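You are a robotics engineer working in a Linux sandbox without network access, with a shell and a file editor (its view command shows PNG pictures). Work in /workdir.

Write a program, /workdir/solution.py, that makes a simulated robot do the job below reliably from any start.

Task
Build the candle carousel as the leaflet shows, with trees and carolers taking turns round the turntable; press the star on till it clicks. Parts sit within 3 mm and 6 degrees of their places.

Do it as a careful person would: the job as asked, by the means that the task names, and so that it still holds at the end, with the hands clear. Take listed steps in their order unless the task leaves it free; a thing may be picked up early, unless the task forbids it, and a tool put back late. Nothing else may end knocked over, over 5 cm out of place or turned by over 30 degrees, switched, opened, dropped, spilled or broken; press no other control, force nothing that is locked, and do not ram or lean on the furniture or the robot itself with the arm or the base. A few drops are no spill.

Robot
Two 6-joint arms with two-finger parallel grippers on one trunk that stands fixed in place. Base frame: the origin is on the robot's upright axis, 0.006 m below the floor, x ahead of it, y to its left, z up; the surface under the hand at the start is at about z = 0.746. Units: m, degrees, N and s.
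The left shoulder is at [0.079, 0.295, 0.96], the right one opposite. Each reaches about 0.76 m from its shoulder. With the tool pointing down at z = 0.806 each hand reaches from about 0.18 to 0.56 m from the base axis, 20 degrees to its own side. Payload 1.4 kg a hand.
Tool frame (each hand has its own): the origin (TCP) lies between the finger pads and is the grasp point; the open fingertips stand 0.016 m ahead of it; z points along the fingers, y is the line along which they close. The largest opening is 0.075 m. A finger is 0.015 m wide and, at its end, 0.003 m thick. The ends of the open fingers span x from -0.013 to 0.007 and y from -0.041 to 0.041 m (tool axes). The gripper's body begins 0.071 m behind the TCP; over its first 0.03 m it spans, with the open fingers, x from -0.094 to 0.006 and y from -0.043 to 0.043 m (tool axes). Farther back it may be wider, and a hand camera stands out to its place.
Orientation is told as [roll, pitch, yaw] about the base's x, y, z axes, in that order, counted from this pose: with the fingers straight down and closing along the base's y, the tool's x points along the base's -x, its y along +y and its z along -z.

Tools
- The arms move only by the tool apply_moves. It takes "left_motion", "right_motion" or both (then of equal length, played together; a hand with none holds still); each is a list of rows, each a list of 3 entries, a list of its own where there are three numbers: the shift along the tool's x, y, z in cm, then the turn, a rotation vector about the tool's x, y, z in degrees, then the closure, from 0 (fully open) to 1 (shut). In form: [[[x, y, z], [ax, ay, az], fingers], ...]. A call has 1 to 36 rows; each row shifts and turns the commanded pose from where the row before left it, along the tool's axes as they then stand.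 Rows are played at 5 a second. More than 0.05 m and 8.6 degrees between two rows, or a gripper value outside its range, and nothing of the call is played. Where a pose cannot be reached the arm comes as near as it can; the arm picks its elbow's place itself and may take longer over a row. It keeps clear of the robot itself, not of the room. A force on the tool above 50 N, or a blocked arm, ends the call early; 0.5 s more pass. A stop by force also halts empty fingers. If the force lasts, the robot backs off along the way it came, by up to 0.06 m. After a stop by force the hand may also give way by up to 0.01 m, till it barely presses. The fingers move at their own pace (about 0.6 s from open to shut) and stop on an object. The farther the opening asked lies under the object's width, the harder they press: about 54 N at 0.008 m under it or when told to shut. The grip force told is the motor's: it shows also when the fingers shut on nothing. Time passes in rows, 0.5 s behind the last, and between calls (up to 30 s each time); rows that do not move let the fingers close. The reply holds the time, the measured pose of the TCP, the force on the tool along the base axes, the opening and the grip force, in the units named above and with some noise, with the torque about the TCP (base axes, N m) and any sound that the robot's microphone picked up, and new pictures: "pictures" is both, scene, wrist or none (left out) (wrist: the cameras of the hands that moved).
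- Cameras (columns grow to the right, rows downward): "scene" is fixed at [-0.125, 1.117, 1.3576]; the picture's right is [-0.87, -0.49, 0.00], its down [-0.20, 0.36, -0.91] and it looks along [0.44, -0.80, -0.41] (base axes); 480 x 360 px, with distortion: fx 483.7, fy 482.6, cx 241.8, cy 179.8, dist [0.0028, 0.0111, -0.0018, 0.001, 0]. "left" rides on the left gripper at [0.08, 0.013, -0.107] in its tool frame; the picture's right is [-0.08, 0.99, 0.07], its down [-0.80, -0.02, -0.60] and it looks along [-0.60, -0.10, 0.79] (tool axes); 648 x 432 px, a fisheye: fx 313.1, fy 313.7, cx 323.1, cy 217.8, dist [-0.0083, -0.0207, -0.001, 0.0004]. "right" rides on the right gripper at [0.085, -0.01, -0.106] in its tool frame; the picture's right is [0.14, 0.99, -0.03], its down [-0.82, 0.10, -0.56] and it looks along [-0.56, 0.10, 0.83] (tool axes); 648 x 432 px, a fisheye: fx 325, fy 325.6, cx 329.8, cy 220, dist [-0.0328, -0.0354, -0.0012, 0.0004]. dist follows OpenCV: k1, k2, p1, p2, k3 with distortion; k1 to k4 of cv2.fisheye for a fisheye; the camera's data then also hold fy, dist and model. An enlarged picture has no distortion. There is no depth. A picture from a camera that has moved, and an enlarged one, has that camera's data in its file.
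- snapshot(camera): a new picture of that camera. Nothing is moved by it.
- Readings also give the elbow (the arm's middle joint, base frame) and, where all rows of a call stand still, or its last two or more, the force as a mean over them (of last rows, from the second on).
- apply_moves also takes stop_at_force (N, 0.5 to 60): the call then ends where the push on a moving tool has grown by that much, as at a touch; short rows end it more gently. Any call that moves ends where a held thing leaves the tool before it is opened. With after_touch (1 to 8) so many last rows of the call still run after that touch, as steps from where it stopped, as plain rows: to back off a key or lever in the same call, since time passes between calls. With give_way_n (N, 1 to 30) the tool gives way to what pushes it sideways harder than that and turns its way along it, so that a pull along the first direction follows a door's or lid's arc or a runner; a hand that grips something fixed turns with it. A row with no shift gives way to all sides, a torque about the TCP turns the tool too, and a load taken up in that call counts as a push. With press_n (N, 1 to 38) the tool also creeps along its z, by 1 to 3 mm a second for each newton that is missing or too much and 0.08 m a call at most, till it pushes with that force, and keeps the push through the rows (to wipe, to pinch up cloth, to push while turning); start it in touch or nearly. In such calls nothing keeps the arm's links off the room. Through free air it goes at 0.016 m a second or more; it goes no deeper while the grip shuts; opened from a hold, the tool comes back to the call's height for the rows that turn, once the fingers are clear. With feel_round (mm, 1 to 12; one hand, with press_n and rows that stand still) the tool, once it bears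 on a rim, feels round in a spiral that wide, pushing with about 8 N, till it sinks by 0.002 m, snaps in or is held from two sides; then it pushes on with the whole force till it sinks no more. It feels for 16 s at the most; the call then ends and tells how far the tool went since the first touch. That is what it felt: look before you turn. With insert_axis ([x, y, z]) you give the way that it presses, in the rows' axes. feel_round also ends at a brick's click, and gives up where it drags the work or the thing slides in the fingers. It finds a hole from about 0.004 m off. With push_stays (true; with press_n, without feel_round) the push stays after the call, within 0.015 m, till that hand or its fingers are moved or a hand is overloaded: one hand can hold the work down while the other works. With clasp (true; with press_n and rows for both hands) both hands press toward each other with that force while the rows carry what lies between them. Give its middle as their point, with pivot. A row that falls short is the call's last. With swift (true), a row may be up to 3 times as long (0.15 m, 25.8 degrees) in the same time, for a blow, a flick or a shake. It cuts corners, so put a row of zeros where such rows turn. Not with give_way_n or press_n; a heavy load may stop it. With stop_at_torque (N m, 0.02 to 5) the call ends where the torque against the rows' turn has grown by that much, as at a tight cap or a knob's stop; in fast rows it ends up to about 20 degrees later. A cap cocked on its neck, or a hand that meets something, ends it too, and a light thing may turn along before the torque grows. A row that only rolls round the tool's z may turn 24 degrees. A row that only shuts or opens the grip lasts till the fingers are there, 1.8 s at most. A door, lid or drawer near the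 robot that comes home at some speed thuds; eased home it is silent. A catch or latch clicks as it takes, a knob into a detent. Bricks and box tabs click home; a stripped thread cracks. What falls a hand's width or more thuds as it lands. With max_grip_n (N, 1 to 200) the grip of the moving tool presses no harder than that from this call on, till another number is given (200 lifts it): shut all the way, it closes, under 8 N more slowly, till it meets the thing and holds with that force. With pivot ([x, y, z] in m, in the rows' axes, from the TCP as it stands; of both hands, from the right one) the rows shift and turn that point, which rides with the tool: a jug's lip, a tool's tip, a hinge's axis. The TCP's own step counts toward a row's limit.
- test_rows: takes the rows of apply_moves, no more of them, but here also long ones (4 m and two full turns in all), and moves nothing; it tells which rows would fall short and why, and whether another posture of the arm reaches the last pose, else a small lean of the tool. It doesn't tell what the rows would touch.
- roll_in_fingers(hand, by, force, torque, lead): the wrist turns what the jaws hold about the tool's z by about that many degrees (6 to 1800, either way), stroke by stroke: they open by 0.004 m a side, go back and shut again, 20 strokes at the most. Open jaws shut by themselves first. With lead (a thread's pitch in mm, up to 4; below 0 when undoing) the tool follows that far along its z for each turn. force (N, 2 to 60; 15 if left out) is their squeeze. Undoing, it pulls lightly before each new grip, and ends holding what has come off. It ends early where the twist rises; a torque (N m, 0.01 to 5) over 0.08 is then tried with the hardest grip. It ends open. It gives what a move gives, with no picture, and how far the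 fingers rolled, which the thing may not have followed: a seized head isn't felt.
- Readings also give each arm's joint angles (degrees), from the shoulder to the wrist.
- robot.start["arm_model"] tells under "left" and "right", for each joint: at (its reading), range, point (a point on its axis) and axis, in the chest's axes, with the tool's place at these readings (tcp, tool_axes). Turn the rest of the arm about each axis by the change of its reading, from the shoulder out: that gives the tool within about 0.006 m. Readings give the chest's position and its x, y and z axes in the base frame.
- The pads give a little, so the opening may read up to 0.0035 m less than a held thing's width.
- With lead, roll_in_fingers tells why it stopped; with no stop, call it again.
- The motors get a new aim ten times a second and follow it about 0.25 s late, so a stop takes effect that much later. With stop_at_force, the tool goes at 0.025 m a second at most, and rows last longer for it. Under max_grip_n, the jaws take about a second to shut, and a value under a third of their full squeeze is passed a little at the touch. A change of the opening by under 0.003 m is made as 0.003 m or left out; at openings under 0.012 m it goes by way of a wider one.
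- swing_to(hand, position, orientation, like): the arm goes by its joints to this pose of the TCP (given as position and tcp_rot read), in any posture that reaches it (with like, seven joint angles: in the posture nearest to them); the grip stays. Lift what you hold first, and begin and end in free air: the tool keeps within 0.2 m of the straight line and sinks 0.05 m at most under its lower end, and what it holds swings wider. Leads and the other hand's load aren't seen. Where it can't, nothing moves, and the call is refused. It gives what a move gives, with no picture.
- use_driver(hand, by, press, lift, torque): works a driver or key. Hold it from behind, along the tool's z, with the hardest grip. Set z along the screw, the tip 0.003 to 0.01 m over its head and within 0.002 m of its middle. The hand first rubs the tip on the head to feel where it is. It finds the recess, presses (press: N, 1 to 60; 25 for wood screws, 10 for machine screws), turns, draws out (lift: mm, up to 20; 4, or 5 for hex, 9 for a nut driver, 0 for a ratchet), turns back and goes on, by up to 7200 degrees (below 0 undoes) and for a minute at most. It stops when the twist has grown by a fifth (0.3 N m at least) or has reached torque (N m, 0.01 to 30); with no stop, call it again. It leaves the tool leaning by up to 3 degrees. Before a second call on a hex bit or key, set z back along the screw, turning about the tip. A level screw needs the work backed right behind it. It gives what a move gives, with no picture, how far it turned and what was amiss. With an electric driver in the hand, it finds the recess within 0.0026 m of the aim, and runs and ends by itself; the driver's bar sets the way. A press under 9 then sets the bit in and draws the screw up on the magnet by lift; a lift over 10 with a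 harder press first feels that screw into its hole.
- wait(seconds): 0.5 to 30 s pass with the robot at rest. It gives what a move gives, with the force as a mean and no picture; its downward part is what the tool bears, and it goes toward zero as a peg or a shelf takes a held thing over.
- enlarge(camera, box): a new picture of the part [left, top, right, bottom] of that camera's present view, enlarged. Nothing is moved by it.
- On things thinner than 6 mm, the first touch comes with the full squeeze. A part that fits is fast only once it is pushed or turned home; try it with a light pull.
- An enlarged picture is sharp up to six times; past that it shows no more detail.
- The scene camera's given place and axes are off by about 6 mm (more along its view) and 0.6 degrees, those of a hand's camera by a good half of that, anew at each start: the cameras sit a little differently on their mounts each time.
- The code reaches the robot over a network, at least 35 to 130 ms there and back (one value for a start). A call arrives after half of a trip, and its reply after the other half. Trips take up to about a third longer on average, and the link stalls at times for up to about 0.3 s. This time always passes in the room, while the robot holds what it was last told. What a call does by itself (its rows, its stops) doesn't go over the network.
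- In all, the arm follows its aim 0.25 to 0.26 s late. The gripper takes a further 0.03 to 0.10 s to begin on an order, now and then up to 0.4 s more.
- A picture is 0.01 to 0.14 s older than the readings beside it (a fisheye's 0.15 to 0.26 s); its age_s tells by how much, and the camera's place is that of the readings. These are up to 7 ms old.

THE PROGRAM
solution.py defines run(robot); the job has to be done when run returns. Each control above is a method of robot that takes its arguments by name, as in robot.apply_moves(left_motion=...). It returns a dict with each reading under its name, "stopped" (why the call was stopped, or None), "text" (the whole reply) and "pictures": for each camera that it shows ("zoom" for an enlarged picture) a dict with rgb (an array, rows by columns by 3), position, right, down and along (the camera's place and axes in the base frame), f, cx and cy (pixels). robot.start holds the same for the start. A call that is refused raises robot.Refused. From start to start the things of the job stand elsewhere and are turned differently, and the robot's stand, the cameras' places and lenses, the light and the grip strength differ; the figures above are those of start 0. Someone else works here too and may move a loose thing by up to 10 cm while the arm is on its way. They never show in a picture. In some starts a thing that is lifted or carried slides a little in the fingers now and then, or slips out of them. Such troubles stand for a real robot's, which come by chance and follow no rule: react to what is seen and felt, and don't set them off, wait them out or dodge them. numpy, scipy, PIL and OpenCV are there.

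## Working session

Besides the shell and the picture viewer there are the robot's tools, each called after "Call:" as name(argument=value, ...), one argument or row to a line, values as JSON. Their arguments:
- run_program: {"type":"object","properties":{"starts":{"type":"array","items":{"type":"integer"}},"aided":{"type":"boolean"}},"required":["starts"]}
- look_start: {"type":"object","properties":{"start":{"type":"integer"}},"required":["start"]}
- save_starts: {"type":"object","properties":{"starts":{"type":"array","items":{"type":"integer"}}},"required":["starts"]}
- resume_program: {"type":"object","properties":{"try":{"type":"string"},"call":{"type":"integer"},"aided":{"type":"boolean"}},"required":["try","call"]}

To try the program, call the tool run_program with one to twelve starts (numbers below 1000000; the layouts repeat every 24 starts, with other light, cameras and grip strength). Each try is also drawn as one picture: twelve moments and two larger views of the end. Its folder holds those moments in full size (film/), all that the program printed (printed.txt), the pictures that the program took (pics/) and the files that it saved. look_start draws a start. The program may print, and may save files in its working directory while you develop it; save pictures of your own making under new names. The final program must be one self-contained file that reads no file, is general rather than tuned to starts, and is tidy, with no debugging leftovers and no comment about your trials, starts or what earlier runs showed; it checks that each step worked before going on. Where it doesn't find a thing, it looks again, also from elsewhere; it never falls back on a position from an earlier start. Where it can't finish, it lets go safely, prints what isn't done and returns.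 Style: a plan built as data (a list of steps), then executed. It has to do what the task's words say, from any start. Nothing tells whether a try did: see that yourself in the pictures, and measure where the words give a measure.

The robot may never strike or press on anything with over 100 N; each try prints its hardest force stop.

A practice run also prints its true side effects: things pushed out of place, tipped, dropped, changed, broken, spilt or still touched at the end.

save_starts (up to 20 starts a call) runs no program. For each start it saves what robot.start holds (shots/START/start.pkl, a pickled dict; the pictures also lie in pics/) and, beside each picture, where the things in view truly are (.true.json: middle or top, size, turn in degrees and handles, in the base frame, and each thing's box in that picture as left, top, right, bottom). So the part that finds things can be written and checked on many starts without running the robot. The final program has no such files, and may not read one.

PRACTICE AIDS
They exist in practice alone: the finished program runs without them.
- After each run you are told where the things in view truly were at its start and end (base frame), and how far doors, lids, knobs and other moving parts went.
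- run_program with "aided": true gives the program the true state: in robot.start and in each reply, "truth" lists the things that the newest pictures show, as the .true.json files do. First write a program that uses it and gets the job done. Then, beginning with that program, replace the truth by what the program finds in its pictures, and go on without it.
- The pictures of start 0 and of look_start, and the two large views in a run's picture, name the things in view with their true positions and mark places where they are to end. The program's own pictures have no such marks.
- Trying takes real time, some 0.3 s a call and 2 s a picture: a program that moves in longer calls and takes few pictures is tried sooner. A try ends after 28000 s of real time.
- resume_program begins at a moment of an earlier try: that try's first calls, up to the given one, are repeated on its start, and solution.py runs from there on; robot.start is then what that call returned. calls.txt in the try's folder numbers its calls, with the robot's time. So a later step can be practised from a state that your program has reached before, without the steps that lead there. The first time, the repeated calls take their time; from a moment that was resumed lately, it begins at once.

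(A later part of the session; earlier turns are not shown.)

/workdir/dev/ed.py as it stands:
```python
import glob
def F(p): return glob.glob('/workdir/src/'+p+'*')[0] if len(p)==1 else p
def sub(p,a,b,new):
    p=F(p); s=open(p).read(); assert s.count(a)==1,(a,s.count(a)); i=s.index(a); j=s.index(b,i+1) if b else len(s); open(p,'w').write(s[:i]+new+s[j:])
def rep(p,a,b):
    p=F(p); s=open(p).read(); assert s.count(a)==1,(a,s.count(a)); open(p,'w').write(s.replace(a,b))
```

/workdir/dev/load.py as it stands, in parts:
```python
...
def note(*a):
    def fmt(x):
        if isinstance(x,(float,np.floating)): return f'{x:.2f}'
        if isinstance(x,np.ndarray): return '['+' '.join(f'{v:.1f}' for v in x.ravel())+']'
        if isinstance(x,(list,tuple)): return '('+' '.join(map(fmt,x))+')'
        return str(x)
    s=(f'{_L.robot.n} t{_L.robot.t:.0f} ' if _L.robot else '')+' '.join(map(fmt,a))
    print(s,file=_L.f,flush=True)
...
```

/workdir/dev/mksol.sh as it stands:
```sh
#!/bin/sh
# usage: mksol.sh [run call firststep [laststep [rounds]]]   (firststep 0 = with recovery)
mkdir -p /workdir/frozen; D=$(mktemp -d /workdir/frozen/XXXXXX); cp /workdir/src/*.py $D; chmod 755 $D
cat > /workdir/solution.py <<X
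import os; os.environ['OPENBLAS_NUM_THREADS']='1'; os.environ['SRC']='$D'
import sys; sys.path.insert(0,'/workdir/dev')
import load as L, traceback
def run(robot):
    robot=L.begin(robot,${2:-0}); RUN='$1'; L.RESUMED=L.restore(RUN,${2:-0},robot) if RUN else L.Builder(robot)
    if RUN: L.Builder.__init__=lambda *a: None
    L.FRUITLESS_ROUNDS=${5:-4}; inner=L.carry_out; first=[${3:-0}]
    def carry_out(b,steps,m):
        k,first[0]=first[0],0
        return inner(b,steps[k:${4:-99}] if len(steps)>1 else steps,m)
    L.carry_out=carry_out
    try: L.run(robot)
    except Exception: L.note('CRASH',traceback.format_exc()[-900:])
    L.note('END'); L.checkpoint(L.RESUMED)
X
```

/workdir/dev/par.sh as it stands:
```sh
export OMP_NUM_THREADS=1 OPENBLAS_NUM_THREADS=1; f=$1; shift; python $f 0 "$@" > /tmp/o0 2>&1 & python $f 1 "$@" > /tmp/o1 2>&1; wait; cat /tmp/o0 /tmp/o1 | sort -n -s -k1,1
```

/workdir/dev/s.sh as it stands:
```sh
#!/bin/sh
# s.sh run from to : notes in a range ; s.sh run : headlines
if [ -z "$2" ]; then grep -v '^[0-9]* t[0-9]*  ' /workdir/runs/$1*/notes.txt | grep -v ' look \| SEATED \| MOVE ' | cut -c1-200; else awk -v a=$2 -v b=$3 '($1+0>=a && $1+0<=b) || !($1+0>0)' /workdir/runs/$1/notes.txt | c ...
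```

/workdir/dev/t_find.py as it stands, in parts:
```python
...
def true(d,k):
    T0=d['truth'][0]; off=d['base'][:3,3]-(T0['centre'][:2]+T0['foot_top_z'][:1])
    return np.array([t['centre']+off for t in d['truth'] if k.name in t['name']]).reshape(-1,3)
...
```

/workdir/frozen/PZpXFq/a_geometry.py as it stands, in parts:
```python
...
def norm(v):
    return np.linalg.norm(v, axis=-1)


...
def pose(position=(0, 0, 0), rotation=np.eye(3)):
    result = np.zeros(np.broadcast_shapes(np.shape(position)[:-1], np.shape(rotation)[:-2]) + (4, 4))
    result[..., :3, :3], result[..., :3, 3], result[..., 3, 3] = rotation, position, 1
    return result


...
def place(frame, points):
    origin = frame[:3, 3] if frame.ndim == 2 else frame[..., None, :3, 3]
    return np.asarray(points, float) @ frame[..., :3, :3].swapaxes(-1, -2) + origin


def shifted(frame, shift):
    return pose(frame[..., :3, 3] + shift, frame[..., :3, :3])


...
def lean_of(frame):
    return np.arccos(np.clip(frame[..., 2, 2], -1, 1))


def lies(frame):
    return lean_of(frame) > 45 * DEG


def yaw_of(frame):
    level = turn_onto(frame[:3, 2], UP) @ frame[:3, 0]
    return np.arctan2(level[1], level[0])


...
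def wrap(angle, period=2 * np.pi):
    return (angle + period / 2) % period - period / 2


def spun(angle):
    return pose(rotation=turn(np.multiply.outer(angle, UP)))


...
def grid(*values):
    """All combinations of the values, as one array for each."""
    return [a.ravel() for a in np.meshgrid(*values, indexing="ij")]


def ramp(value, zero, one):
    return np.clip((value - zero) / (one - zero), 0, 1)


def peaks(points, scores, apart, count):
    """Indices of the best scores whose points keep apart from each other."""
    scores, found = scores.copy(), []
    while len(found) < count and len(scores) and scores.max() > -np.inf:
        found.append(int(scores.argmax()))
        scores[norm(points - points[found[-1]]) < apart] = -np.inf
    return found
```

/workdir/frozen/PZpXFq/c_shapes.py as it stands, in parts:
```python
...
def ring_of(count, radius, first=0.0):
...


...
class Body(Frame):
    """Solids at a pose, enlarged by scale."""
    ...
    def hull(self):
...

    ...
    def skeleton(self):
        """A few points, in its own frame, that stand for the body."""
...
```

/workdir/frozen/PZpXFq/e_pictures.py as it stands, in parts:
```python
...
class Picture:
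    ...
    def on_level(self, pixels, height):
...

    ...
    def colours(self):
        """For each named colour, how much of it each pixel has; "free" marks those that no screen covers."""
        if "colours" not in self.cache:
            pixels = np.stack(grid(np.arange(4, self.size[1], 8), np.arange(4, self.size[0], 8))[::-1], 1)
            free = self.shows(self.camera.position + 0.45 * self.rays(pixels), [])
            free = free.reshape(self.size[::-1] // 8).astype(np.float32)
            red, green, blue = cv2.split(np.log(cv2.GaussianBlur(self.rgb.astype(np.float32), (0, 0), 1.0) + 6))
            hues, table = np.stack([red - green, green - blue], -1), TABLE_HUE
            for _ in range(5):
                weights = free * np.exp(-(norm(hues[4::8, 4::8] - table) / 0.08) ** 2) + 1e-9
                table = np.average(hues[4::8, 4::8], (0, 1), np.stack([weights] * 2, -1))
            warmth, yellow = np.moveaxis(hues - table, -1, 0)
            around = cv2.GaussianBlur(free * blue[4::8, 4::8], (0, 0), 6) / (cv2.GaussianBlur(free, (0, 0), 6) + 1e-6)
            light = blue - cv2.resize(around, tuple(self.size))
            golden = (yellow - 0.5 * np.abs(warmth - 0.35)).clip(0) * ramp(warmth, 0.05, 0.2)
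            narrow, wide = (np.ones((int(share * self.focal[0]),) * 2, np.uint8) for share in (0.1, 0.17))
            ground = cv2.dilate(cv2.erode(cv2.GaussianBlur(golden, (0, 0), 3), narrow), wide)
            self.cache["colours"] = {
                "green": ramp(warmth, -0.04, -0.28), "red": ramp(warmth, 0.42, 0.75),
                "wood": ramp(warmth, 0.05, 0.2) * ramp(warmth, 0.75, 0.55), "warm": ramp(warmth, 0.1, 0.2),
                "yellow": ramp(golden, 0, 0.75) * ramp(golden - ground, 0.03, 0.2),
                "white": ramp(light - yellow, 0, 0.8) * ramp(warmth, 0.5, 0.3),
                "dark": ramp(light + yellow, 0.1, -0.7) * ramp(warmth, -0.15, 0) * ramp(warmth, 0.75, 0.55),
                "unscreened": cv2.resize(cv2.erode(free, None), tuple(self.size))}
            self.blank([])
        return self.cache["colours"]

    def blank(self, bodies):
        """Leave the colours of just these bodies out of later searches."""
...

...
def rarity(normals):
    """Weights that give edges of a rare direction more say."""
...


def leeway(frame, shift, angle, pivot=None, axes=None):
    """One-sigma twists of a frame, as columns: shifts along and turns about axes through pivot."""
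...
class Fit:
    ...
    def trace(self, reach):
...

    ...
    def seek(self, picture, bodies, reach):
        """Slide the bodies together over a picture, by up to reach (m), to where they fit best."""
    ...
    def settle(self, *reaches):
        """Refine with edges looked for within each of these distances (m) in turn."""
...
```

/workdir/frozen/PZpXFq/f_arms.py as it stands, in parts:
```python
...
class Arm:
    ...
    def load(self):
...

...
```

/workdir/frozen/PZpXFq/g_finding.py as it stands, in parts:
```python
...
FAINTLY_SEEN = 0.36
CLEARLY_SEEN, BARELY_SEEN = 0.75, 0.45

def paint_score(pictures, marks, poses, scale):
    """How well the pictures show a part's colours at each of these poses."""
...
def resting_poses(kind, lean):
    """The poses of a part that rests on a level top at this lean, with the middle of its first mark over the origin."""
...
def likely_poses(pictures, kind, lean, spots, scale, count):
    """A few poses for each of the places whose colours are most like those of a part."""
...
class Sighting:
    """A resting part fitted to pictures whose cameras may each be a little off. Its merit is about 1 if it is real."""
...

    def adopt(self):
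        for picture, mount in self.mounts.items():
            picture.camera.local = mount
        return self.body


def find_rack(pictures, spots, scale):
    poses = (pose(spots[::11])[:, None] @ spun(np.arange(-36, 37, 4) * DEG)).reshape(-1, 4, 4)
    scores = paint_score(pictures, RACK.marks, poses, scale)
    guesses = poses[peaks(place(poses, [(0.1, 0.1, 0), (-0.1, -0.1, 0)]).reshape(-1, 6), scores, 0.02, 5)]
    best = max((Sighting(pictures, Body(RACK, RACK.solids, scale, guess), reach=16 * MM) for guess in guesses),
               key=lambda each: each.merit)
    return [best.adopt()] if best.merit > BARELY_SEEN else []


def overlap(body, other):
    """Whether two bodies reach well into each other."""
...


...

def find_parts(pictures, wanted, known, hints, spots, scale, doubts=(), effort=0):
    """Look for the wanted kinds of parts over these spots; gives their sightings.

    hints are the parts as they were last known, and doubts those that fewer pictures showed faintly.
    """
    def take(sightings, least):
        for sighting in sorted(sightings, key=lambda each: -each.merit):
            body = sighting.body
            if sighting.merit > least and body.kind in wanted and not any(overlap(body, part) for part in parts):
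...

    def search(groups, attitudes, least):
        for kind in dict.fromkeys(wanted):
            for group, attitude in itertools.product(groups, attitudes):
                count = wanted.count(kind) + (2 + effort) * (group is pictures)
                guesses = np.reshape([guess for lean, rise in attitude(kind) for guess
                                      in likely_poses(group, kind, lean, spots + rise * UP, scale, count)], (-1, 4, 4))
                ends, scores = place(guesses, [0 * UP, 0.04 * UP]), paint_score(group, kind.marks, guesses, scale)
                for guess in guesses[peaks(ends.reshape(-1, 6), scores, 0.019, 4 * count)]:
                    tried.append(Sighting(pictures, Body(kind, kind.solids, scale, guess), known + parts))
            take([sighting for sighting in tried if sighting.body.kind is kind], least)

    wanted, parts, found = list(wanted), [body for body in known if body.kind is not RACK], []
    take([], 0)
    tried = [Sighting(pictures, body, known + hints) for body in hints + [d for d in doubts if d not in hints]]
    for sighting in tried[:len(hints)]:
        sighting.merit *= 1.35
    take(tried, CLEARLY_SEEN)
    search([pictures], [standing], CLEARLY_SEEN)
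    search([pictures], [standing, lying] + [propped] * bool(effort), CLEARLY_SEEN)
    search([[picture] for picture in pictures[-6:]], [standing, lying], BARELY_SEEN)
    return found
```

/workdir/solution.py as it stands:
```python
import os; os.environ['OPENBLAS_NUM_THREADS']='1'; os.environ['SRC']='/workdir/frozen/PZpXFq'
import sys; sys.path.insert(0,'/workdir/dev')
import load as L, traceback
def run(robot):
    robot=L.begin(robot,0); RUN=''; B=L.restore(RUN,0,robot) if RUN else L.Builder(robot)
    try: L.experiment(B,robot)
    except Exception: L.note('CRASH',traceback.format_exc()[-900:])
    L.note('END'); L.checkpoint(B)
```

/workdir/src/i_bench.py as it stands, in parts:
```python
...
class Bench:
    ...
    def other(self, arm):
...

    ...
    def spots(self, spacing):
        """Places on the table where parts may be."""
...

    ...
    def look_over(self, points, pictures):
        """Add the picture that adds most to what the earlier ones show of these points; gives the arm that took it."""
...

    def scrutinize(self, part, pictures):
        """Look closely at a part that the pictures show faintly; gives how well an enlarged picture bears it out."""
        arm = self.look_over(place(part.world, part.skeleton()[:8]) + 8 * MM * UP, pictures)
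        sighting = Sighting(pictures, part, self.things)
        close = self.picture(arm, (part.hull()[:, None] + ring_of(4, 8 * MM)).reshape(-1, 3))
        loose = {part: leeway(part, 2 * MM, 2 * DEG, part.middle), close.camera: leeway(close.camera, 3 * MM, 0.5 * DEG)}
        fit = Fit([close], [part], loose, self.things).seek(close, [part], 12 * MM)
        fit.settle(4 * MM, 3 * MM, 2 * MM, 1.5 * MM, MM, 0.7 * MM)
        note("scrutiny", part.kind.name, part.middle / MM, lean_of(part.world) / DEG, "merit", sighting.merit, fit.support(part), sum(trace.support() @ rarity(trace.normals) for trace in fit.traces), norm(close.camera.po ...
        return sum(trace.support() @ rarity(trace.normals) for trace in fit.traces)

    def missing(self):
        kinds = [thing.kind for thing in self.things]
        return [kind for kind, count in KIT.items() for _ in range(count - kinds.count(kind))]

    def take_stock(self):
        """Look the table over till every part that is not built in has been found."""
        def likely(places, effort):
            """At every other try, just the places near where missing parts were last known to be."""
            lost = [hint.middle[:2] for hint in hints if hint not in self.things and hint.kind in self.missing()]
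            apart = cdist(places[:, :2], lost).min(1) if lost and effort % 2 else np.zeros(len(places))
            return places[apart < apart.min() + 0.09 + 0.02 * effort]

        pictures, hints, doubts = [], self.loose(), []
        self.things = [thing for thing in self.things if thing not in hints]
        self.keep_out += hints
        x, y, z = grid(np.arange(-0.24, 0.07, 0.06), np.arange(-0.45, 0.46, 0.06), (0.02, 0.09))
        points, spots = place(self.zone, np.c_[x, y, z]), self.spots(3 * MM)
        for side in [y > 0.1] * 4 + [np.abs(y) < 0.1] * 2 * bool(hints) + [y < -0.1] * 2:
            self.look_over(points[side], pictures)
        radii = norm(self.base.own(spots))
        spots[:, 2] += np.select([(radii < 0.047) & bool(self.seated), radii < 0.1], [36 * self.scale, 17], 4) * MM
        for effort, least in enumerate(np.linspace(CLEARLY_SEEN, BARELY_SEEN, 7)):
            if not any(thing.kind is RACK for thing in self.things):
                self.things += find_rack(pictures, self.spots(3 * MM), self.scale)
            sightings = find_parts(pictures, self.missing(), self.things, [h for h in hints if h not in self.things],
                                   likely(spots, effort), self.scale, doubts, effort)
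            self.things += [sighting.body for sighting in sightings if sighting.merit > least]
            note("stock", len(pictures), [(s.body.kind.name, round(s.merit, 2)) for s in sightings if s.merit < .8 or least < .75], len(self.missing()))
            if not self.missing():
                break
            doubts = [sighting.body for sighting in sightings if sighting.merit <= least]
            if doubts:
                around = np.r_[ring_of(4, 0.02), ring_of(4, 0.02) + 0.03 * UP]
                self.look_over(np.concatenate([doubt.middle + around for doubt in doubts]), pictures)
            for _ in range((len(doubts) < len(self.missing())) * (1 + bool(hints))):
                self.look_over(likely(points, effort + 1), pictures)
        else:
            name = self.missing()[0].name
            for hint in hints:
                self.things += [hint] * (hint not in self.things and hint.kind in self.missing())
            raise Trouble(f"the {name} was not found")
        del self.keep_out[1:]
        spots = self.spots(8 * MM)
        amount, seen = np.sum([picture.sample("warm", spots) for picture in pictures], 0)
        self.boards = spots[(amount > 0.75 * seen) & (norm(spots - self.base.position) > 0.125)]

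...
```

```bash
cd /workdir/dev; cat > t_find3.py <<'E'
from viz import *
import glob
def truth(n):
    T={}
    for f in glob.glob(f'/workdir/shots/{n}/pics/*.true.json') or glob.glob(f'/workdir/shots/{n%24}/pics/*.true.json'):
        for t in list(json.load(open(f)).values())[-1]: T[tuple(t['centre'])]=t['name']
    return T
def items(files,k,only=()):
    for f in files:
        D=pickle.load(open(f,'rb'))
        for run in [r for r in D if not only or r in only][k::2]:
            d=D.pop(run)
            for p in d['P']: p.screens=p.screens+[SHELF]; p.cache={}
            yield run,d
if __name__=='__main__':
  for run,d in items(sorted(glob.glob('survey*.pkl')),int(sys.argv[1]),sys.argv[2:]):
    T=truth(int(run[9:])); b=[c for c,n in T.items() if 'base' in n][0]; off=(d['base'][:3,3]+[0,0,.016]-b)
    F=pose(d['base'][:3,3])@spun(wrap(yaw_of(d['base']),np.pi/2))
    x,y=grid(np.arange(-.3,.12,.003),np.arange(-.55,.55,.003)); spots=place(F,np.c_[x,y,x*0+.004]); t0=time.time()
    rack=find_rack(d['P'],spots-[0,0,.004],d['scale'])
    want=[k for k,n in KIT.items() for _ in range(n)]
    f=find_parts(d['P'],want,[Body(BASE,BASE.solids,d['scale'],d['base'])]+rack,[],spots,d['scale']); msg=''
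    for s in f:
        want.remove(s.body.kind); C=[c+off for c,n in T.items() if s.body.kind.name in n]
        e=min([norm(c-s.body.middle)/MM for c in C]+[999]); l=lean_of(s.body.world)/DEG; sure=len(C)==KIT[s.body.kind]
        if (e>14 and sure) or s.merit<.75 or len(s.mounts)<2 and s.merit<1: msg+=f' {s.body.kind.name[:4]} m{s.merit:.2f} n{len(s.mounts)} l{l:.0f}'+(f' E{e:.0f}' if e>14 and sure else '?' if e>14 else '')+';'
    print(run[9:],run[:3],round(time.time()-t0),'s','' if rack else 'NORACK',msg,*['MISSING '+k.name for k in want],flush=True)
E
cat > e1.py <<'E'
from ed import *
rep('e','''            red, green, blue = cv2.split''','''            ground = free * (np.abs(self.on_level(pixels, 0.74)[:, :2] - (0.43, 0)) < (0.25, 0.5)).all(1).reshape(free.shape)
            red, green, blue = cv2.split''')
rep('e','weights = free * np.exp(','weights = ground * np.exp(')
rep('e','''            around = cv2.GaussianBlur(free * blue[4::8, 4::8], (0, 0), 6) / (cv2.GaussianBlur(free, (0, 0), 6) + 1e-6)
            light = blue - cv2.resize(around, tuple(self.size))''','''            weights = ground + 0.02 * free + 1e-6
            around = np.divide(*(cv2.GaussianBlur(weights * each, (0, 0), 6) for each in (blue[4::8, 4::8], 1)))
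            light = blue - cv2.resize(around, tuple(self.size))''')
rep('e','ground = cv2.dilate(cv2.erode(','backing = cv2.dilate(cv2.erode(')
rep('e','ramp(golden - ground,','ramp(golden - backing,')
rep('g','''            take([sighting for sighting in tried if sighting.body.kind is kind], least)
''','''            take([sighting for sighting in tried if sighting.body.kind is kind], CLEARLY_SEEN)

    def turn_round(kind):
        """Try other ways of lying at the place of the best sighting so far."""
        rest = [each for each in tried if each.body.kind is kind and not any(overlap(each.body, part) for part in parts)]
        for best in sorted(rest, key=lambda each: each.merit)[-1:]:
            for frame in resting_poses(kind, kind.fallen)[0][::2 * (1 + (kind is STAR))]:
                body = Body(kind, kind.solids, scale, shifted(frame, np.median(spots, 0)))
                body.world = shifted(body.world, (best.body.middle - body.middle) * [1, 1, 0])
                tried.append(Sighting(pictures, body, known + parts))
''')
rep('g','def search(groups, attitudes, least):','def search(groups, attitudes):')
sub('g','    search([pictures], [standing], CLEARLY_SEEN)','','''    search([pictures], [standing])
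    search([pictures], [standing, lying] + [propped] * bool(effort))
    search([[picture] for picture in pictures[-6:]], [standing, lying])
    for kind in dict.fromkeys(wanted):
        if kind.fallen:
            turn_round(kind)
    take(tried, BARELY_SEEN)
    return found
''')
rep('g','0.75, 0.45','0.75, 0.3')
E
python e1.py; time sh par.sh t_find3.py
```

```text
0 011 27 s   cand m0.69 n3 l0; MISSING pillar
0 019 13 s   turn m0.95 n1 l1 E15;
1 011 26 s   cand m0.74 n3 l0; spin m0.60 n1 l1 E300; cand m0.59 n3 l0; cand m0.54 n3 l0; caro m0.45 n3 l1;
1 019 33 s   caro m0.75 n4 l0; cand m0.69 n2 l0; cand m0.68 n4 l0; spin m0.66 n4 l1;
2 011 15 s  
2 015 22 s   star m0.71 n3 l98?; cand m0.43 n2 l0;
2 021 23 s   spin m0.62 n4 l1; cand m0.49 n2 l0;
2 022 17 s   spin m0.38 n4 l1;
2 017 23 s   pill m0.73 n4 l0; cand m0.72 n3 l0; cand m0.62 n3 l0;
2 020 21 s   spin m0.62 n4 l1; cand m0.40 n2 l0;
2 024 23 s   spin m0.65 n3 l89 E193; cand m0.40 n2 l0;
3 011 29 s   pill m0.74 n2 l0; caro m0.59 n3 l0; cand m0.46 n1 l0; pill m0.43 n3 l1;
3 020 23 s   spin m0.74 n4 l1; pill m0.65 n3 l0;
4 011 26 s   tree m0.66 n3 l0; pill m0.42 n2 l89 E363;
4 020 15 s  
5 011 18 s   pill m0.43 n2 l89 E396;
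5 020 24 s   pill m0.70 n4 l0; MISSING turntable
6 011 15 s  
8 011 27 s   star m0.73 n3 l95?; pill m0.69 n1 l0; cand m0.64 n3 l0; pill m0.61 n3 l0;
9 011 14 s   turn m0.85 n3 l19 E15; cand m0.87 n1 l0;
10 011 17 s  
11 011 18 s  
12 014 39 s   caro m0.70 n3 l0; cand m0.69 n2 l0; tree m0.67 n3 l0; pill m0.66 n3 l1; pill m0.64 n3 l1; pill m0.62 n3 l1; pill m0.59 n2 l0; cand m0.56 n2 l0;
13 014 16 s   star m0.50 n1 l0?;
14 014 12 s  
15 014 13 s   turn m1.15 n3 l1 E19; spin m0.77 n2 l1 E14; caro m1.03 n3 l0 E16; caro m0.97 n3 l1 E15;
16 014 11 s  
17 014 22 s   turn m0.78 n3 l20 E19; tree m1.05 n3 l0 E15; caro m0.92 n3 l1 E15; caro m0.92 n3 l1 E15; pill m0.74 n3 l1; tree m0.63 n2 l0; pill m0.60 n3 l1; cand m0.53 n2 l0;
18 020 27 s   caro m0.75 n4 l1; caro m0.74 n4 l88; turn m0.73 n2 l23 E15;
18 024 35 s   tree m0.74 n4 l1; spin m0.74 n3 l0; star m0.73 n4 l100?; turn m0.72 n2 l23 E16; caro m0.71 n2 l95;
18 014 27 s   spin m0.75 n3 l1; tree m0.65 n2 l1; caro m0.61 n2 l0;
19 014 17 s   pill m0.71 n4 l0;
20 020 25 s   cand m0.71 n3 l0; fan m0.53 n2 l3?;
20 014 23 s   cand m0.91 n1 l0; pill m0.84 n1 l0; cand m0.68 n3 l0; cand m0.64 n3 l0;
21 014 13 s  
22 014 21 s   pill m0.75 n2 l0;
23 014 37 s   pill m1.00 n1 l1; caro m1.02 n1 l0 E22; tree m0.75 n3 l0; cand m0.71 n2 l0; cand m0.71 n2 l0; tree m0.70 n3 l0; pill m0.69 n2 l0; cand m0.66 n1 l0; turn m0.61 n3 l23 E15;
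27 021 14 s   cros m0.95 n1 l2;
27 022 16 s  
28 021 16 s   turn m0.85 n1 l1;
28 022 21 s   turn m0.90 n1 l1; caro m1.28 n4 l1 E15; cand m0.73 n4 l0; cand m0.58 n4 l0;
30 021 15 s  
30 022 24 s  
42 021 17 s   turn m0.79 n2 l18 E16;
42 022 20 s   turn m0.89 n2 l23 E17;
44 021 15 s  
44 022 25 s   fan m0.61 n2 l1?;
real	8m26.477s
user	15m43.385s
sys	0m26.285s
```

```bash
cd /workdir/dev; cat > e1.py <<'E'
from ed import *
sub('g','def find_parts(','','''def find_parts(pictures, wanted, known, hints, spots, scale, phantoms=(), effort=0):
    """Look for the wanted kinds of parts over these spots; gives their sightings.

    hints are the parts as they were last known, and phantoms those that a close look did not bear out.
    """
    def consider(body, others, credit=1.0):
        tried.append(Sighting(pictures, body, known + others))
        tried[-1].merit *= credit * 0.7 ** sum(overlap(body, other) for other in phantoms if other.kind is body.kind)

    def is_open(sighting):
        return sighting.body.kind in wanted and not any(overlap(sighting.body, part) for part in parts)

    def take(least):
        for sighting in sorted(tried, key=lambda each: -each.merit):
            if sighting.merit > least and is_open(sighting):
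                wanted.remove(sighting.body.kind)
                parts.append(sighting.adopt())
                found.append(sighting)
        for picture in pictures:
            picture.blank([part for part in parts if not (hints and part.kind in (BASE, TURNTABLE))])

    def search(groups, attitudes):
        for kind in dict.fromkeys(wanted):
            for group, attitude in itertools.product(groups, attitudes):
                count = wanted.count(kind) + (2 + effort) * (group is pictures)
                guesses = np.reshape([guess for lean, rise in attitude(kind) for guess
                                      in likely_poses(group, kind, lean, spots + rise * UP, scale, count)], (-1, 4, 4))
                ends, scores = place(guesses, [0 * UP, 0.04 * UP]), paint_score(group, kind.marks, guesses, scale)
                for guess in guesses[peaks(ends.reshape(-1, 6), scores, 0.019, 4 * count)]:
                    consider(Body(kind, kind.solids, scale, guess), parts)
            take(CLEARLY_SEEN)

    def turn_round(kind):
        """Try other ways of lying at the place of the best sighting so far."""
        rest = [each for each in tried if each.body.kind is kind and is_open(each)]
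        for best in sorted(rest, key=lambda each: each.merit)[-1:]:
            for frame in resting_poses(kind, kind.fallen)[0][::4 if kind is STAR else 2]:
                body = Body(kind, kind.solids, scale, shifted(frame, np.median(spots, 0)))
                body.world = shifted(body.world, (best.body.middle - body.middle) * [1, 1, 0])
                consider(body, parts)

    wanted, parts, tried, found = list(wanted), [body for body in known if body.kind is not RACK], [], []
    take(CLEARLY_SEEN)
    for hint in hints:
        consider(hint, hints, credit=1.35)
    take(CLEARLY_SEEN)
    search([pictures], [standing])
    search([pictures], [standing, lying] + [propped] * bool(effort))
    search([[picture] for picture in pictures[-6:]], [standing, lying])
    for missing in dict.fromkeys(kind for kind in wanted if kind.fallen):
        turn_round(missing)
    take(BARELY_SEEN)
    return found
''')
rep('g','''    def adopt(self):''','''    def is_beyond_doubt(self):
        return self.merit > CLEARLY_SEEN + 0.25 / len(self.mounts) + 0.2 * lies(self.body.world)

    def adopt(self):''')
sub('i','    def scrutinize(','    def missing(','''    def stands_scrutiny(self, part, pictures, leniency):
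        """Look closely at a part that the pictures show faintly; tells whether an enlarged picture bears it out."""
        arm = self.look_over(place(part.world, part.skeleton()[:8]) + 8 * MM * UP, pictures)
        merit = Sighting(pictures, part, self.things).merit
        close = self.picture(arm, (part.hull()[:, None] + ring_of(4, 8 * MM)).reshape(-1, 3))
        loose = {part: leeway(part, 2 * MM, 2 * DEG, part.middle), close.camera: leeway(close.camera, 3 * MM, DEG / 2)}
        fit = Fit([close], [part], loose, self.things).seek(close, [part], 12 * MM)
        fit.settle(4 * MM, 3 * MM, 2 * MM, 1.5 * MM, MM, 0.7 * MM)
        support = sum(trace.support() @ rarity(trace.normals) for trace in fit.traces)
        note(" " * bool(support + 0.3 * merit > 0.47 + 0.75 * part.kind.contrast) + "scrutiny", part.kind.name, part.middle / MM, lean_of(part.world) / DEG, "merit", merit, support, "spare", support + 0.3 * merit - 0.47 - 0.75 * part.kind.contrast)
        return merit > 0.2 and support + 0.3 * merit > 0.47 + 0.75 * part.kind.contrast - leniency

''')
rep('i','pictures, hints, doubts = [], self.loose(), []','pictures, hints, phantoms = [], self.loose(), []')
sub('i','        for effort, least in enumerate(','''        else:
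            name = self.missing()''','''        for effort in range(7):
            if not any(thing.kind is RACK for thing in self.things):
                self.things += find_rack(pictures, self.spots(3 * MM), self.scale)
            sightings = find_parts(pictures, self.missing(), self.things, [h for h in hints if h not in self.things],
                                   likely(spots, effort), self.scale, phantoms, effort)
            self.things += [sighting.body for sighting in sightings]
            note("stock", len(pictures), [(s.body.kind.name, round(s.merit, 2)) for s in sightings if not s.is_beyond_doubt()], [k.name for k in self.missing()])
            for part in (sighting.body for sighting in sightings if not sighting.is_beyond_doubt()):
                self.things.remove(part)
                (self.things if self.stands_scrutiny(part, pictures, 0.025 * effort) else phantoms).append(part)
            if not self.missing():
                break
            for _ in range(2):
                self.look_over(likely(points, effort + 1), pictures)
''')
rep('g','return [best.adopt()] if best.merit > BARELY_SEEN else []','return [best.adopt()] if best.merit > 1.5 * BARELY_SEEN else []')
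E
python e1.py; cd ..; sh dev/mksol.sh
```

```text
(no output)
```

Call:
run_program(
  starts=[55,56,57,58,59,60],
)

```text
start 55: the program ran to its end; ended at 924 s after 634 calls; force stops 0; side effects: none; picture: runs/026_start55/film.png
truly, at the start (base frame, m): carousel base middle [0.5, 0.029, 0.76], turned -82.0 degrees; carousel turntable middle [0.36, -0.366, 0.765], turned -40.0 degrees; green fir tree middle [0.362, 0.348, 0.777], turned 138.0 degrees; red caroler middle [0.324, 0.206, 0.774], turned 40.0 degrees; green fir tree middle [0.249, 0.252, 0.771], turned 62.0 degrees; red caroler middle [0.384, 0.277, 0.774], turned 10.0 degrees; carousel pillar middle [0.496, 0.354, 0.811], turned 154.0 degrees; carousel candle middle [0.44, 0.352, 0.783], turned -4.0 degrees; carousel pillar middle [0.498, 0.299, 0.811], turned -48.0 degrees; carousel candle middle [0.42, 0.302, 0.783], turned 146.0 degrees; carousel pillar middle [0.477, 0.235, 0.811], turned -41.0 degrees; carousel candle middle [0.444, 0.243, 0.783], turned -49.0 degrees; carousel pillar middle [0.502, 0.19, 0.811], turned -88.0 degrees; carousel candle middle [0.446, 0.188, 0.783], turned -88.0 degrees; carousel cross middle [0.364, -0.144, 0.762], turned 97.0 degrees; carousel spindle middle [0.325, 0.299, 0.824], turned 20.0 degrees
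truly, at the end (base frame, m): carousel base middle [0.398, 0.039, 0.76], turned -82.0 degrees; carousel turntable middle [0.399, 0.039, 0.783], turned 97.0 degrees; green fir tree middle [0.369, 0.036, 0.806], turned -21.0 degrees; red caroler middle [0.402, 0.009, 0.804], turned 16.0 degrees; green fir tree middle [0.428, 0.042, 0.806], turned 144.0 degrees; red caroler middle [0.395, 0.068, 0.804], turned 168.0 degrees; carousel pillar middle [0.449, 0.0, 0.822], turned 114.0 degrees; carousel candle middle [0.319, 0.028, 0.795], turned 121.0 degrees; carousel pillar middle [0.36, -0.012, 0.822], turned -87.0 degrees; carousel candle middle [0.477, 0.051, 0.795], turned 109.0 degrees; carousel pillar middle [0.347, 0.078, 0.822], turned -80.0 degrees; carousel candle middle [0.387, 0.118, 0.795], turned -117.0 degrees; carousel pillar middle [0.437, 0.09, 0.822], turned -52.0 degrees; carousel candle middle [0.409, -0.04, 0.795], turned -38.0 degrees; carousel cross middle [0.399, 0.039, 0.882], turned 98.0 degrees; carousel spindle middle [0.398, 0.039, 0.853], turned -4.0 degrees
Could not put the star on the fan: the hand did not get to the star.
The carousel is built.

start 56: the program ran to its end; ended at 1000 s after 616 calls; force stops 0; side effects: none; picture: runs/026_start56/film.png
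truly, at the start (base frame, m): carousel base middle [0.404, -0.007, 0.761], turned -83.0 degrees; carousel turntable middle [0.263, -0.404, 0.766], turned -73.0 degrees; green fir tree middle [0.242, 0.202, 0.778], turned -178.0 degrees; red caroler middle [0.31, 0.212, 0.776], turned -3.0 degrees; green fir tree middle [0.234, 0.381, 0.773], turned 35.0 degrees; red caroler middle [0.355, 0.36, 0.77], turned 173.0 degrees; carousel pillar middle [0.421, 0.322, 0.814], turned -148.0 degrees; carousel candle middle [0.363, 0.319, 0.785], turned -18.0 degrees; carousel pillar middle [0.425, 0.266, 0.814], turned -89.0 degrees; carousel candle middle [0.343, 0.264, 0.785], turned 158.0 degrees; carousel pillar middle [0.405, 0.212, 0.814], turned 158.0 degrees; carousel candle middle [0.369, 0.207, 0.785], turned -142.0 degrees; carousel pillar middle [0.43, 0.154, 0.814], turned -90.0 degrees; carousel candle middle [0.371, 0.152, 0.785], turned -88.0 degrees; carousel cross middle [0.314, -0.231, 0.763], turned 89.0 degrees; carousel spindle middle [0.256, 0.285, 0.827], turned -145.0 degrees
truly, at the end (base frame, m): carousel base middle [0.389, -0.023, 0.761], turned -83.0 degrees; carousel turntable middle [0.39, -0.023, 0.785], turned 10.0 degrees; green fir tree middle [0.359, -0.028, 0.808], turned 142.0 degrees; red caroler middle [0.385, 0.007, 0.806], turned 153.0 degrees; green fir tree middle [0.421, -0.018, 0.808], turned -34.0 degrees; red caroler middle [0.395, -0.053, 0.806], turned 13.0 degrees; carousel pillar middle [0.349, -0.075, 0.825], turned 172.0 degrees; carousel candle middle [0.379, 0.059, 0.797], turned -42.0 degrees; carousel pillar middle [0.43, 0.029, 0.825], turned -99.0 degrees; carousel candle middle [0.308, -0.034, 0.797],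 turned 105.0 degrees; carousel pillar middle [0.338, 0.017, 0.825], turned 119.0 degrees; carousel candle middle [0.471, -0.013, 0.797], turned -165.0 degrees; carousel pillar middle [0.442, -0.063, 0.825], turned -143.0 degrees; carousel candle middle [0.4, -0.104, 0.797], turned -65.0 degrees; carousel cross middle [0.39, -0.024, 0.886], turned 97.0 degrees; carousel spindle middle [0.39, -0.024, 0.857], turned 177.0 degrees
Could not put the star on the fan: the hand did not get to the star.
The carousel is built.

start 57: the program ran to its end; ended at 867 s after 628 calls; force stops 0; side effects: none; picture: runs/026_start57/film.png
truly, at the start (base frame, m): carousel base middle [0.569, 0.021, 0.753], turned -85.0 degrees; carousel turntable middle [0.395, -0.383, 0.763], turned -50.0 degrees; green fir tree middle [0.466, 0.24, 0.77], turned -167.0 degrees; red caroler middle [0.374, 0.198, 0.767], turned -148.0 degrees; green fir tree middle [0.31, 0.205, 0.764], turned -54.0 degrees; red caroler middle [0.531, 0.383, 0.762], turned 81.0 degrees; carousel pillar middle [0.544, 0.344, 0.805], turned -162.0 degrees; carousel candle middle [0.507, 0.332, 0.777], turned 108.0 degrees; carousel pillar middle [0.55, 0.288, 0.805], turned -52.0 degrees; carousel candle middle [0.492, 0.282, 0.777], turned 36.0 degrees; carousel pillar middle [0.556, 0.232, 0.805], turned -10.0 degrees; carousel candle middle [0.498, 0.226, 0.777], turned -136.0 degrees; carousel pillar middle [0.562, 0.177, 0.805], turned -84.0 degrees; carousel candle middle [0.504, 0.17, 0.777], turned -84.0 degrees; carousel cross middle [0.431, -0.221, 0.755], turned 91.0 degrees; carousel spindle middle [0.396, 0.304, 0.819], turned 169.0 degrees
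truly, at the end (base frame, m): carousel base middle [0.405, -0.036, 0.753], turned -85.0 degrees; carousel turntable middle [0.405, -0.036, 0.776], turned 8.0 degrees; green fir tree middle [0.375, -0.041, 0.8], turned 119.0 degrees; red caroler middle [0.409, -0.067, 0.797], turned 157.0 degrees; green fir tree middle [0.435, -0.032, 0.8], turned -95.0 degrees; red caroler middle [0.401, -0.006, 0.797], turned 39.0 degrees; carousel pillar middle [0.355, 0.006, 0.817], turned 172.0 degrees; carousel candle middle [0.487, -0.029, 0.788], turned 66.0 degrees; carousel pillar middle [0.447, 0.014, 0.817], turned -108.0 degrees; carousel candle middle [0.323, -0.043, 0.788], turned 9.0 degrees; carousel pillar middle [0.455, -0.078, 0.817], turned -51.0 degrees; carousel candle middle [0.398, 0.046, 0.788], turned -178.0 degrees; carousel pillar middle [0.363, -0.087, 0.817], turned -125.0 degrees; carousel candle middle [0.413, -0.118, 0.788], turned -50.0 degrees; carousel cross middle [0.405, -0.036, 0.878], turned 95.0 degrees; carousel spindle middle [0.406, -0.036, 0.849], turned 128.0 degrees
Could not put carolers and trees on the pegs in turns: there is no room for the left arm.
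Could not put carolers and trees on the pegs in turns: there is no room for the left arm.
The carousel is built.

start 58: the program ran to its end; ended at 872 s after 613 calls; force stops 0; side effects: none; picture: runs/026_start58/film.png
truly, at the start (base frame, m): carousel base middle [0.587, 0.092, 0.756], turned -75.0 degrees; carousel turntable middle [0.45, -0.25, 0.761], turned 8.0 degrees; green fir tree middle [0.402, 0.373, 0.773], turned -153.0 degrees; red caroler middle [0.377, 0.277, 0.771], turned 27.0 degrees; green fir tree middle [0.318, 0.223, 0.767], turned 17.0 degrees; red caroler middle [0.475, 0.442, 0.765], turned -20.0 degrees; carousel pillar middle [0.531, 0.403, 0.808], turned 1.0 degrees; carousel candle middle [0.475, 0.392, 0.78], turned 49.0 degrees; carousel pillar middle [0.542, 0.348, 0.808], turned -85.0 degrees; carousel candle middle [0.486, 0.337, 0.78], turned 124.0 degrees; carousel pillar middle [0.53, 0.299, 0.808], turned -126.0 degrees; carousel candle middle [0.496, 0.283, 0.78], turned -154.0 degrees; carousel pillar middle [0.563, 0.239, 0.808], turned -79.0 degrees; carousel candle middle [0.506, 0.229, 0.78], turned -79.0 degrees; carousel cross middle [0.511, -0.127, 0.758], turned -88.0 degrees; carousel spindle middle [0.35, 0.345, 0.821], turned 22.0 degrees
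truly, at the end (base frame, m): carousel base middle [0.422, 0.061, 0.756], turned -75.0 degrees; carousel turntable middle [0.422, 0.061, 0.779], turned 15.0 degrees; green fir tree middle [0.414, 0.09, 0.803], turned -153.0 degrees; red caroler middle [0.451, 0.069, 0.8], turned 11.0 degrees; green fir tree middle [0.43, 0.032, 0.803], turned -11.0 degrees; red caroler middle [0.393, 0.053, 0.8], turned 115.0 degrees; carousel pillar middle [0.389, 0.005, 0.819], turned -44.0 degrees; carousel candle middle [0.443, -0.018, 0.791], turned 19.0 degrees; carousel pillar middle [0.365, 0.093, 0.819], turned -113.0 degrees; carousel candle middle [0.5, 0.082, 0.791], turned 78.0 degrees; carousel pillar middle [0.454, 0.117, 0.819], turned 160.0 degrees; carousel candle middle [0.343, 0.04, 0.791], turned -19.0 degrees; carousel pillar middle [0.478, 0.028, 0.819], turned -124.0 degrees; carousel candle middle [0.4, 0.14, 0.791], turned -139.0 degrees; carousel cross middle [0.421, 0.06, 0.88], turned -75.0 degrees; carousel spindle middle [0.421, 0.06, 0.851], turned -24.0 degrees
Could not put the star on the fan: the hand did not get to the star.
Could not put the star on the fan: the star is not where it was.
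The carousel is built.

start 59: the program ran to its end; ended at 789 s after 538 calls; force stops 0; side effects: none; picture: runs/026_start59/film.png
truly, at the start (base frame, m): carousel base middle [0.469, -0.099, 0.757], turned -101.0 degrees; carousel turntable middle [0.253, -0.447, 0.768], turned 64.0 degrees; green fir tree middle [0.528, 0.28, 0.769], turned -135.0 degrees; red caroler middle [0.393, 0.202, 0.772], turned 44.0 degrees; green fir tree middle [0.329, 0.212, 0.769], turned 108.0 degrees; red caroler middle [0.367, 0.306, 0.766], turned 66.0 degrees; carousel pillar middle [0.544, 0.23, 0.81], turned -143.0 degrees; carousel candle middle [0.486, 0.238, 0.781], turned 108.0 degrees; carousel pillar middle [0.535, 0.174, 0.81], turned -103.0 degrees; carousel candle middle [0.477, 0.182, 0.781], turned 87.0 degrees; carousel pillar middle [0.506, 0.118, 0.81], turned 73.0 degrees; carousel candle middle [0.469, 0.126, 0.781], turned -113.0 degrees; carousel pillar middle [0.519, 0.062, 0.81], turned -99.0 degrees; carousel candle middle [0.461, 0.07, 0.781], turned -99.0 degrees; carousel cross middle [0.271, -0.26, 0.759], turned 1.0 degrees; carousel spindle middle [0.37, 0.227, 0.824], turned 63.0 degrees
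truly, at the end (base frame, m): carousel base middle [0.355, -0.072, 0.757], turned -101.0 degrees; carousel turntable middle [0.355, -0.072, 0.781], turned 170.0 degrees; green fir tree middle [0.361, -0.042, 0.805], turned -161.0 degrees; red caroler middle [0.324, -0.067, 0.802], turned -26.0 degrees; green fir tree middle [0.349, -0.103, 0.805], turned 115.0 degrees; red caroler middle [0.385, -0.078, 0.802], turned 121.0 degrees; carousel pillar middle [0.391, -0.127, 0.822], turned 177.0 degrees; carousel candle middle [0.274, -0.056, 0.793], turned 52.0 degrees; carousel pillar middle [0.41, -0.035, 0.822], turned -114.0 degrees; carousel candle middle [0.371, 0.009, 0.793], turned 31.0 degrees; carousel pillar middle [0.3, -0.109, 0.822], turned 18.0 degrees; carousel candle middle [0.338, -0.154, 0.793], turned -63.0 degrees; carousel pillar middle [0.318, -0.017, 0.822], turned -124.0 degrees; carousel candle middle [0.436, -0.089, 0.793], turned -79.0 degrees; carousel cross middle [0.355, -0.073, 0.883], turned -12.0 degrees; carousel spindle middle [0.356, -0.073, 0.854], turned 23.0 degrees
The carousel is built.

start 60: the program ran to its end; ended at 747 s after 520 calls; force stops 0; side effects: none; picture: runs/026_start60/film.png
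truly, at the start (base frame, m): carousel base middle [0.435, 0.133, 0.756], turned -87.0 degrees; carousel turntable middle [0.311, -0.26, 0.767], turned -82.0 degrees; green fir tree middle [0.292, 0.358, 0.773], turned 11.0 degrees; red caroler middle [0.335, 0.393, 0.771], turned 144.0 degrees; green fir tree middle [0.251, 0.323, 0.767], turned 153.0 degrees; red caroler middle [0.268, 0.433, 0.771], turned 8.0 degrees; carousel pillar middle [0.433, 0.44, 0.808], turned 80.0 degrees; carousel candle middle [0.396, 0.443, 0.78], turned -5.0 degrees; carousel pillar middle [0.456, 0.39, 0.808], turned -169.0 degrees; carousel candle middle [0.399, 0.388, 0.78], turned 141.0 degrees; carousel pillar middle [0.459, 0.335, 0.808], turned 179.0 degrees; carousel candle middle [0.375, 0.323, 0.78], turned -40.0 degrees; carousel pillar middle [0.462, 0.279, 0.808], turned -87.0 degrees; carousel candle middle [0.404, 0.276, 0.78], turned -87.0 degrees; carousel cross middle [0.318, -0.113, 0.758], turned 96.0 degrees; carousel spindle middle [0.268, 0.398, 0.822], turned -169.0 degrees
truly, at the end (base frame, m): carousel base middle [0.435, 0.133, 0.756], turned -87.0 degrees; carousel turntable middle [0.436, 0.133, 0.779], turned 3.0 degrees; green fir tree middle [0.405, 0.132, 0.803], turned -62.0 degrees; red caroler middle [0.437, 0.103, 0.801], turned -19.0 degrees; green fir tree middle [0.466, 0.135, 0.803], turned -144.0 degrees; red caroler middle [0.434, 0.164, 0.801], turned -80.0 degrees; carousel pillar middle [0.387, 0.177, 0.82], turned 53.0 degrees; carousel candle middle [0.354, 0.129, 0.791], turned -62.0 degrees; carousel pillar middle [0.392, 0.085, 0.82], turned -166.0 degrees; carousel candle middle [0.516, 0.137, 0.791], turned 113.0 degrees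; carousel pillar middle [0.479, 0.182, 0.82], turned 152.0 degrees; carousel candle middle [0.44, 0.052, 0.791], turned 113.0 degrees; carousel pillar middle [0.484, 0.09, 0.82], turned -130.0 degrees; carousel candle middle [0.431, 0.215, 0.791], turned -99.0 degrees; carousel cross middle [0.435, 0.133, 0.88], turned -177.0 degrees; carousel spindle middle [0.436, 0.133, 0.851], turned 104.0 degrees
The carousel is built.
```

View /workdir/runs/026_start55/film.png

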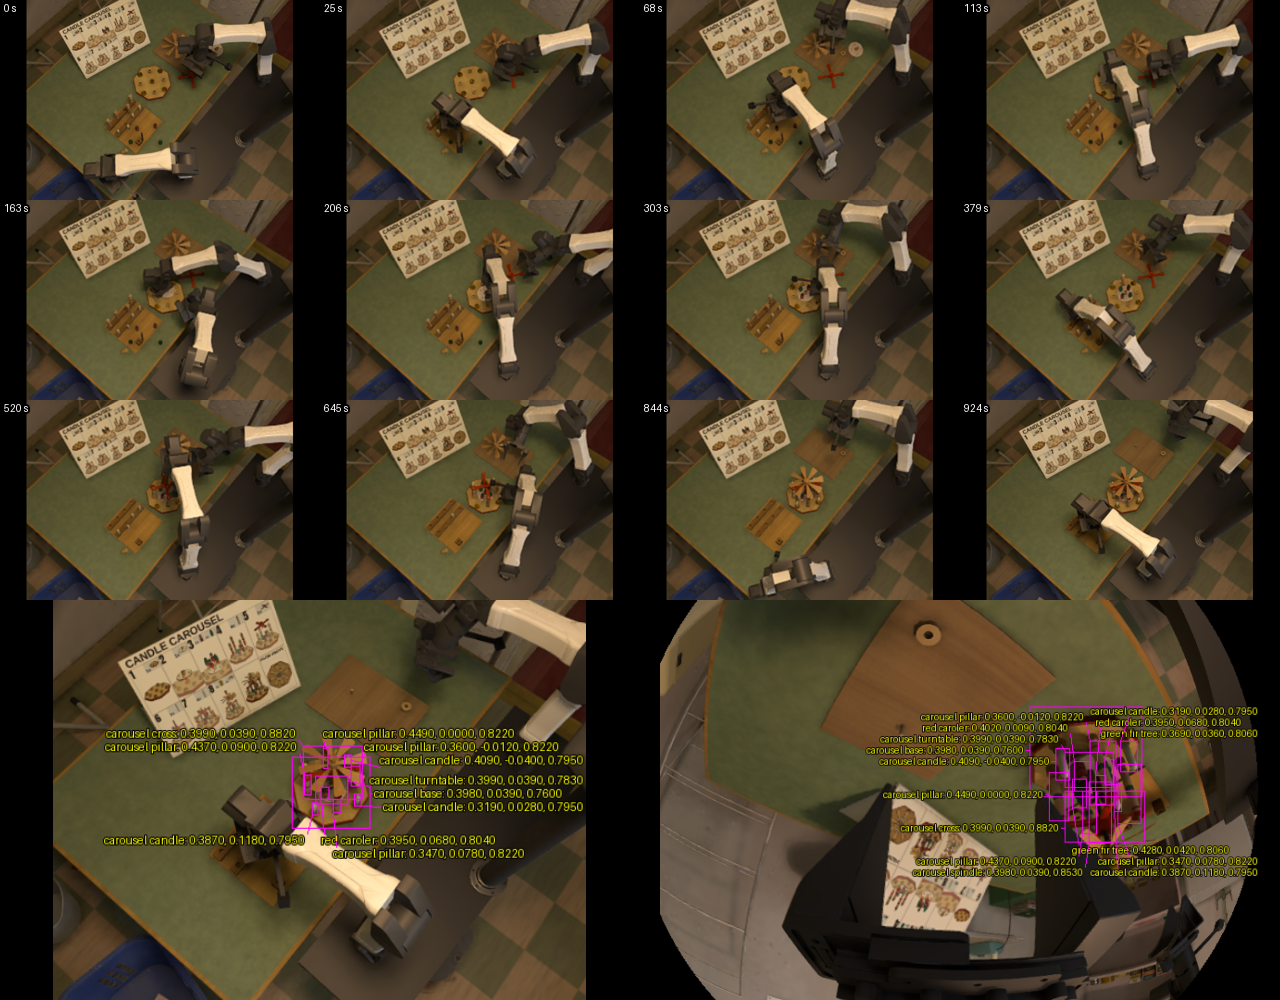

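```bash
cd /workdir; for r in 55 56 57 58 59 60; do echo "== $r"; sh dev/s.sh 026_start$r | grep -v 'INSPECT\|BASE\|END' | cut -c1-150; done; for r in 55 56 58; do grep -h -B5 'did not get to' runs/026_start$r/notes.txt | cut -c1-150; done
```

```text
== 55
43 t68 stock 6 ((cross 0.95) (pillar 0.76) (tree 0.81) (star 0.97) (pillar 0.74)) ()
529 t731 STAGE star left 5.26 for 11.01 hold (9)
553 t785 TROUBLE put the star on the fan : the hand did not get to the star
581 t833 stock 8 () ()
609 t886 PRESS left 3.56 lever 52.02
== 56
42 t89 stock 6 ((pillar 0.82) (pillar 0.76) (tree 0.74) (star 0.65)) ()
54 t129 scrutiny star [499.0 -314.0 750.2] 103.66 merit 0.32 0.22 spare -0.31
58 t141 stock 12 ((star 0.46)) ()
61 t159 scrutiny star [436.1 -323.5 772.8] 131.13 merit 0.00 0.15 spare -0.48
65 t163 stock 15 ((star 0.47)) ()
68 t186 scrutiny star [439.8 -304.1 753.3] 102.46 merit 0.06 0.25 spare -0.37
72 t193 stock 18 ((star 0.72)) ()
511 t809 STAGE star left 8.95 for inf hold (9)
520 t836 TROUBLE put the star on the fan : the hand did not get to the star
547 t882 stock 8 () ()
547 t882 STAGE star left 12.70 for inf hold (9)
590 t962 PRESS right 3.97 lever 52.02
== 57
41 t60 stock 6 ((turntable 0.83)) ()
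143 t202 TROUBLE put carolers and trees on the pegs in turns : there is no room for the left arm
169 t246 stock 8 () ()
170 t251 TROUBLE put carolers and trees on the pegs in turns : there is no room for the left arm
195 t293 stock 8 () ()
566 t764 STAGE star left 6.41 for 8.78 hold (9)
606 t835 PRESS right 3.12 lever 34.91
== 58
41 t58 stock 6 () ()
472 t630 TROUBLE put the star on the fan : the hand did not get to the star
500 t674 stock 8 () ()
500 t674 STAGE star left 7.36 for 10.82 hold (21.60)
516 t714 TROUBLE put the star on the fan : the star is not where it was
542 t758 stock 8 () ()
542 t758 STAGE star left 5.36 for 10.38 hold (9)
586 t834 PRESS left 2.40 lever 34.91
== 59
43 t75 stock 6 ((turntable 0.76) (fan 0.54)) ()
469 t674 STAGE star left 6.90 for 9.65 hold (9)
513 t752 PRESS right 2.02 lever 17.62
== 60
43 t71 stock 6 ((candle 0.80) (candle 0.80) (candle 0.75) (star 0.98)) ()
457 t641 STAGE star left 6.00 for inf hold (21.60)
497 t713 PRESS left 5.61 lever 68.88
545 t775   near ()
546 t775 look star tool [5.8 -4.6 0.7 -0.3 -0.1 0.2] part [-0.4 -0.1 -2.3 2.1 0.4 -0.4] 0.72
547 t777  approach [0.5 1.0 0.6 0.3 -0.1 0.0] [0.5 1.0 0.6 0.3 -0.1 0.0] open 50.90
549 t779  approach [0.4 1.5 0.1 0.3 0.1 -0.0] [-0.2 -0.3 -0.1 0.2 -0.1 0.0] open 50.90
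552 t783  approach [0.4 -4.2 -6.3 -0.1 0.2 -0.1] [0.4 -4.4 -6.2 0.1 0.0 -0.3] open 51.10
553 t785 TROUBLE put the star on the fan : the hand did not get to the star
513 t826   near ()
514 t826 look star tool [7.5 5.0 0.2 -0.2 0.3 -0.9] part [0.2 0.5 -0.5 1.1 -4.3 -1.8] 0.71
515 t829  approach [0.4 0.0 1.3 -0.0 -0.1 -0.1] [0.4 0.0 1.3 -0.0 -0.1 -0.1] open 29.40
516 t830  approach [-0.0 0.1 -0.9 -0.1 0.1 -0.2] [-0.0 0.1 -0.9 -0.1 0.1 -0.2] open 29.40
519 t834  approach [-5.0 0.6 -10.2 0.6 0.4 0.5] [-5.3 0.9 -10.0 0.6 0.3 0.2] open 29.20
520 t836 TROUBLE put the star on the fan : the hand did not get to the star
464 t619   near ()
465 t619 look star tool [2.7 0.4 0.1 -0.1 -0.8 -0.2] part [0.0 0.5 -2.7 -5.9 -0.9 -0.2] 0.77
466 t622  approach [-0.7 -0.3 -0.7 -0.1 0.2 -0.0] [-0.7 -0.3 -0.7 -0.1 0.2 -0.0] open 35.90
468 t624  approach [1.3 1.3 0.6 0.2 -0.1 0.0] [-0.0 0.1 -0.2 -0.0 -0.1 0.1] open 35.90
471 t628  approach [-3.0 -2.2 -8.9 -0.3 0.1 0.1] [-3.1 -2.2 -8.8 -0.3 0.1 0.1] open 35.90
472 t630 TROUBLE put the star on the fan : the hand did not get to the star
```

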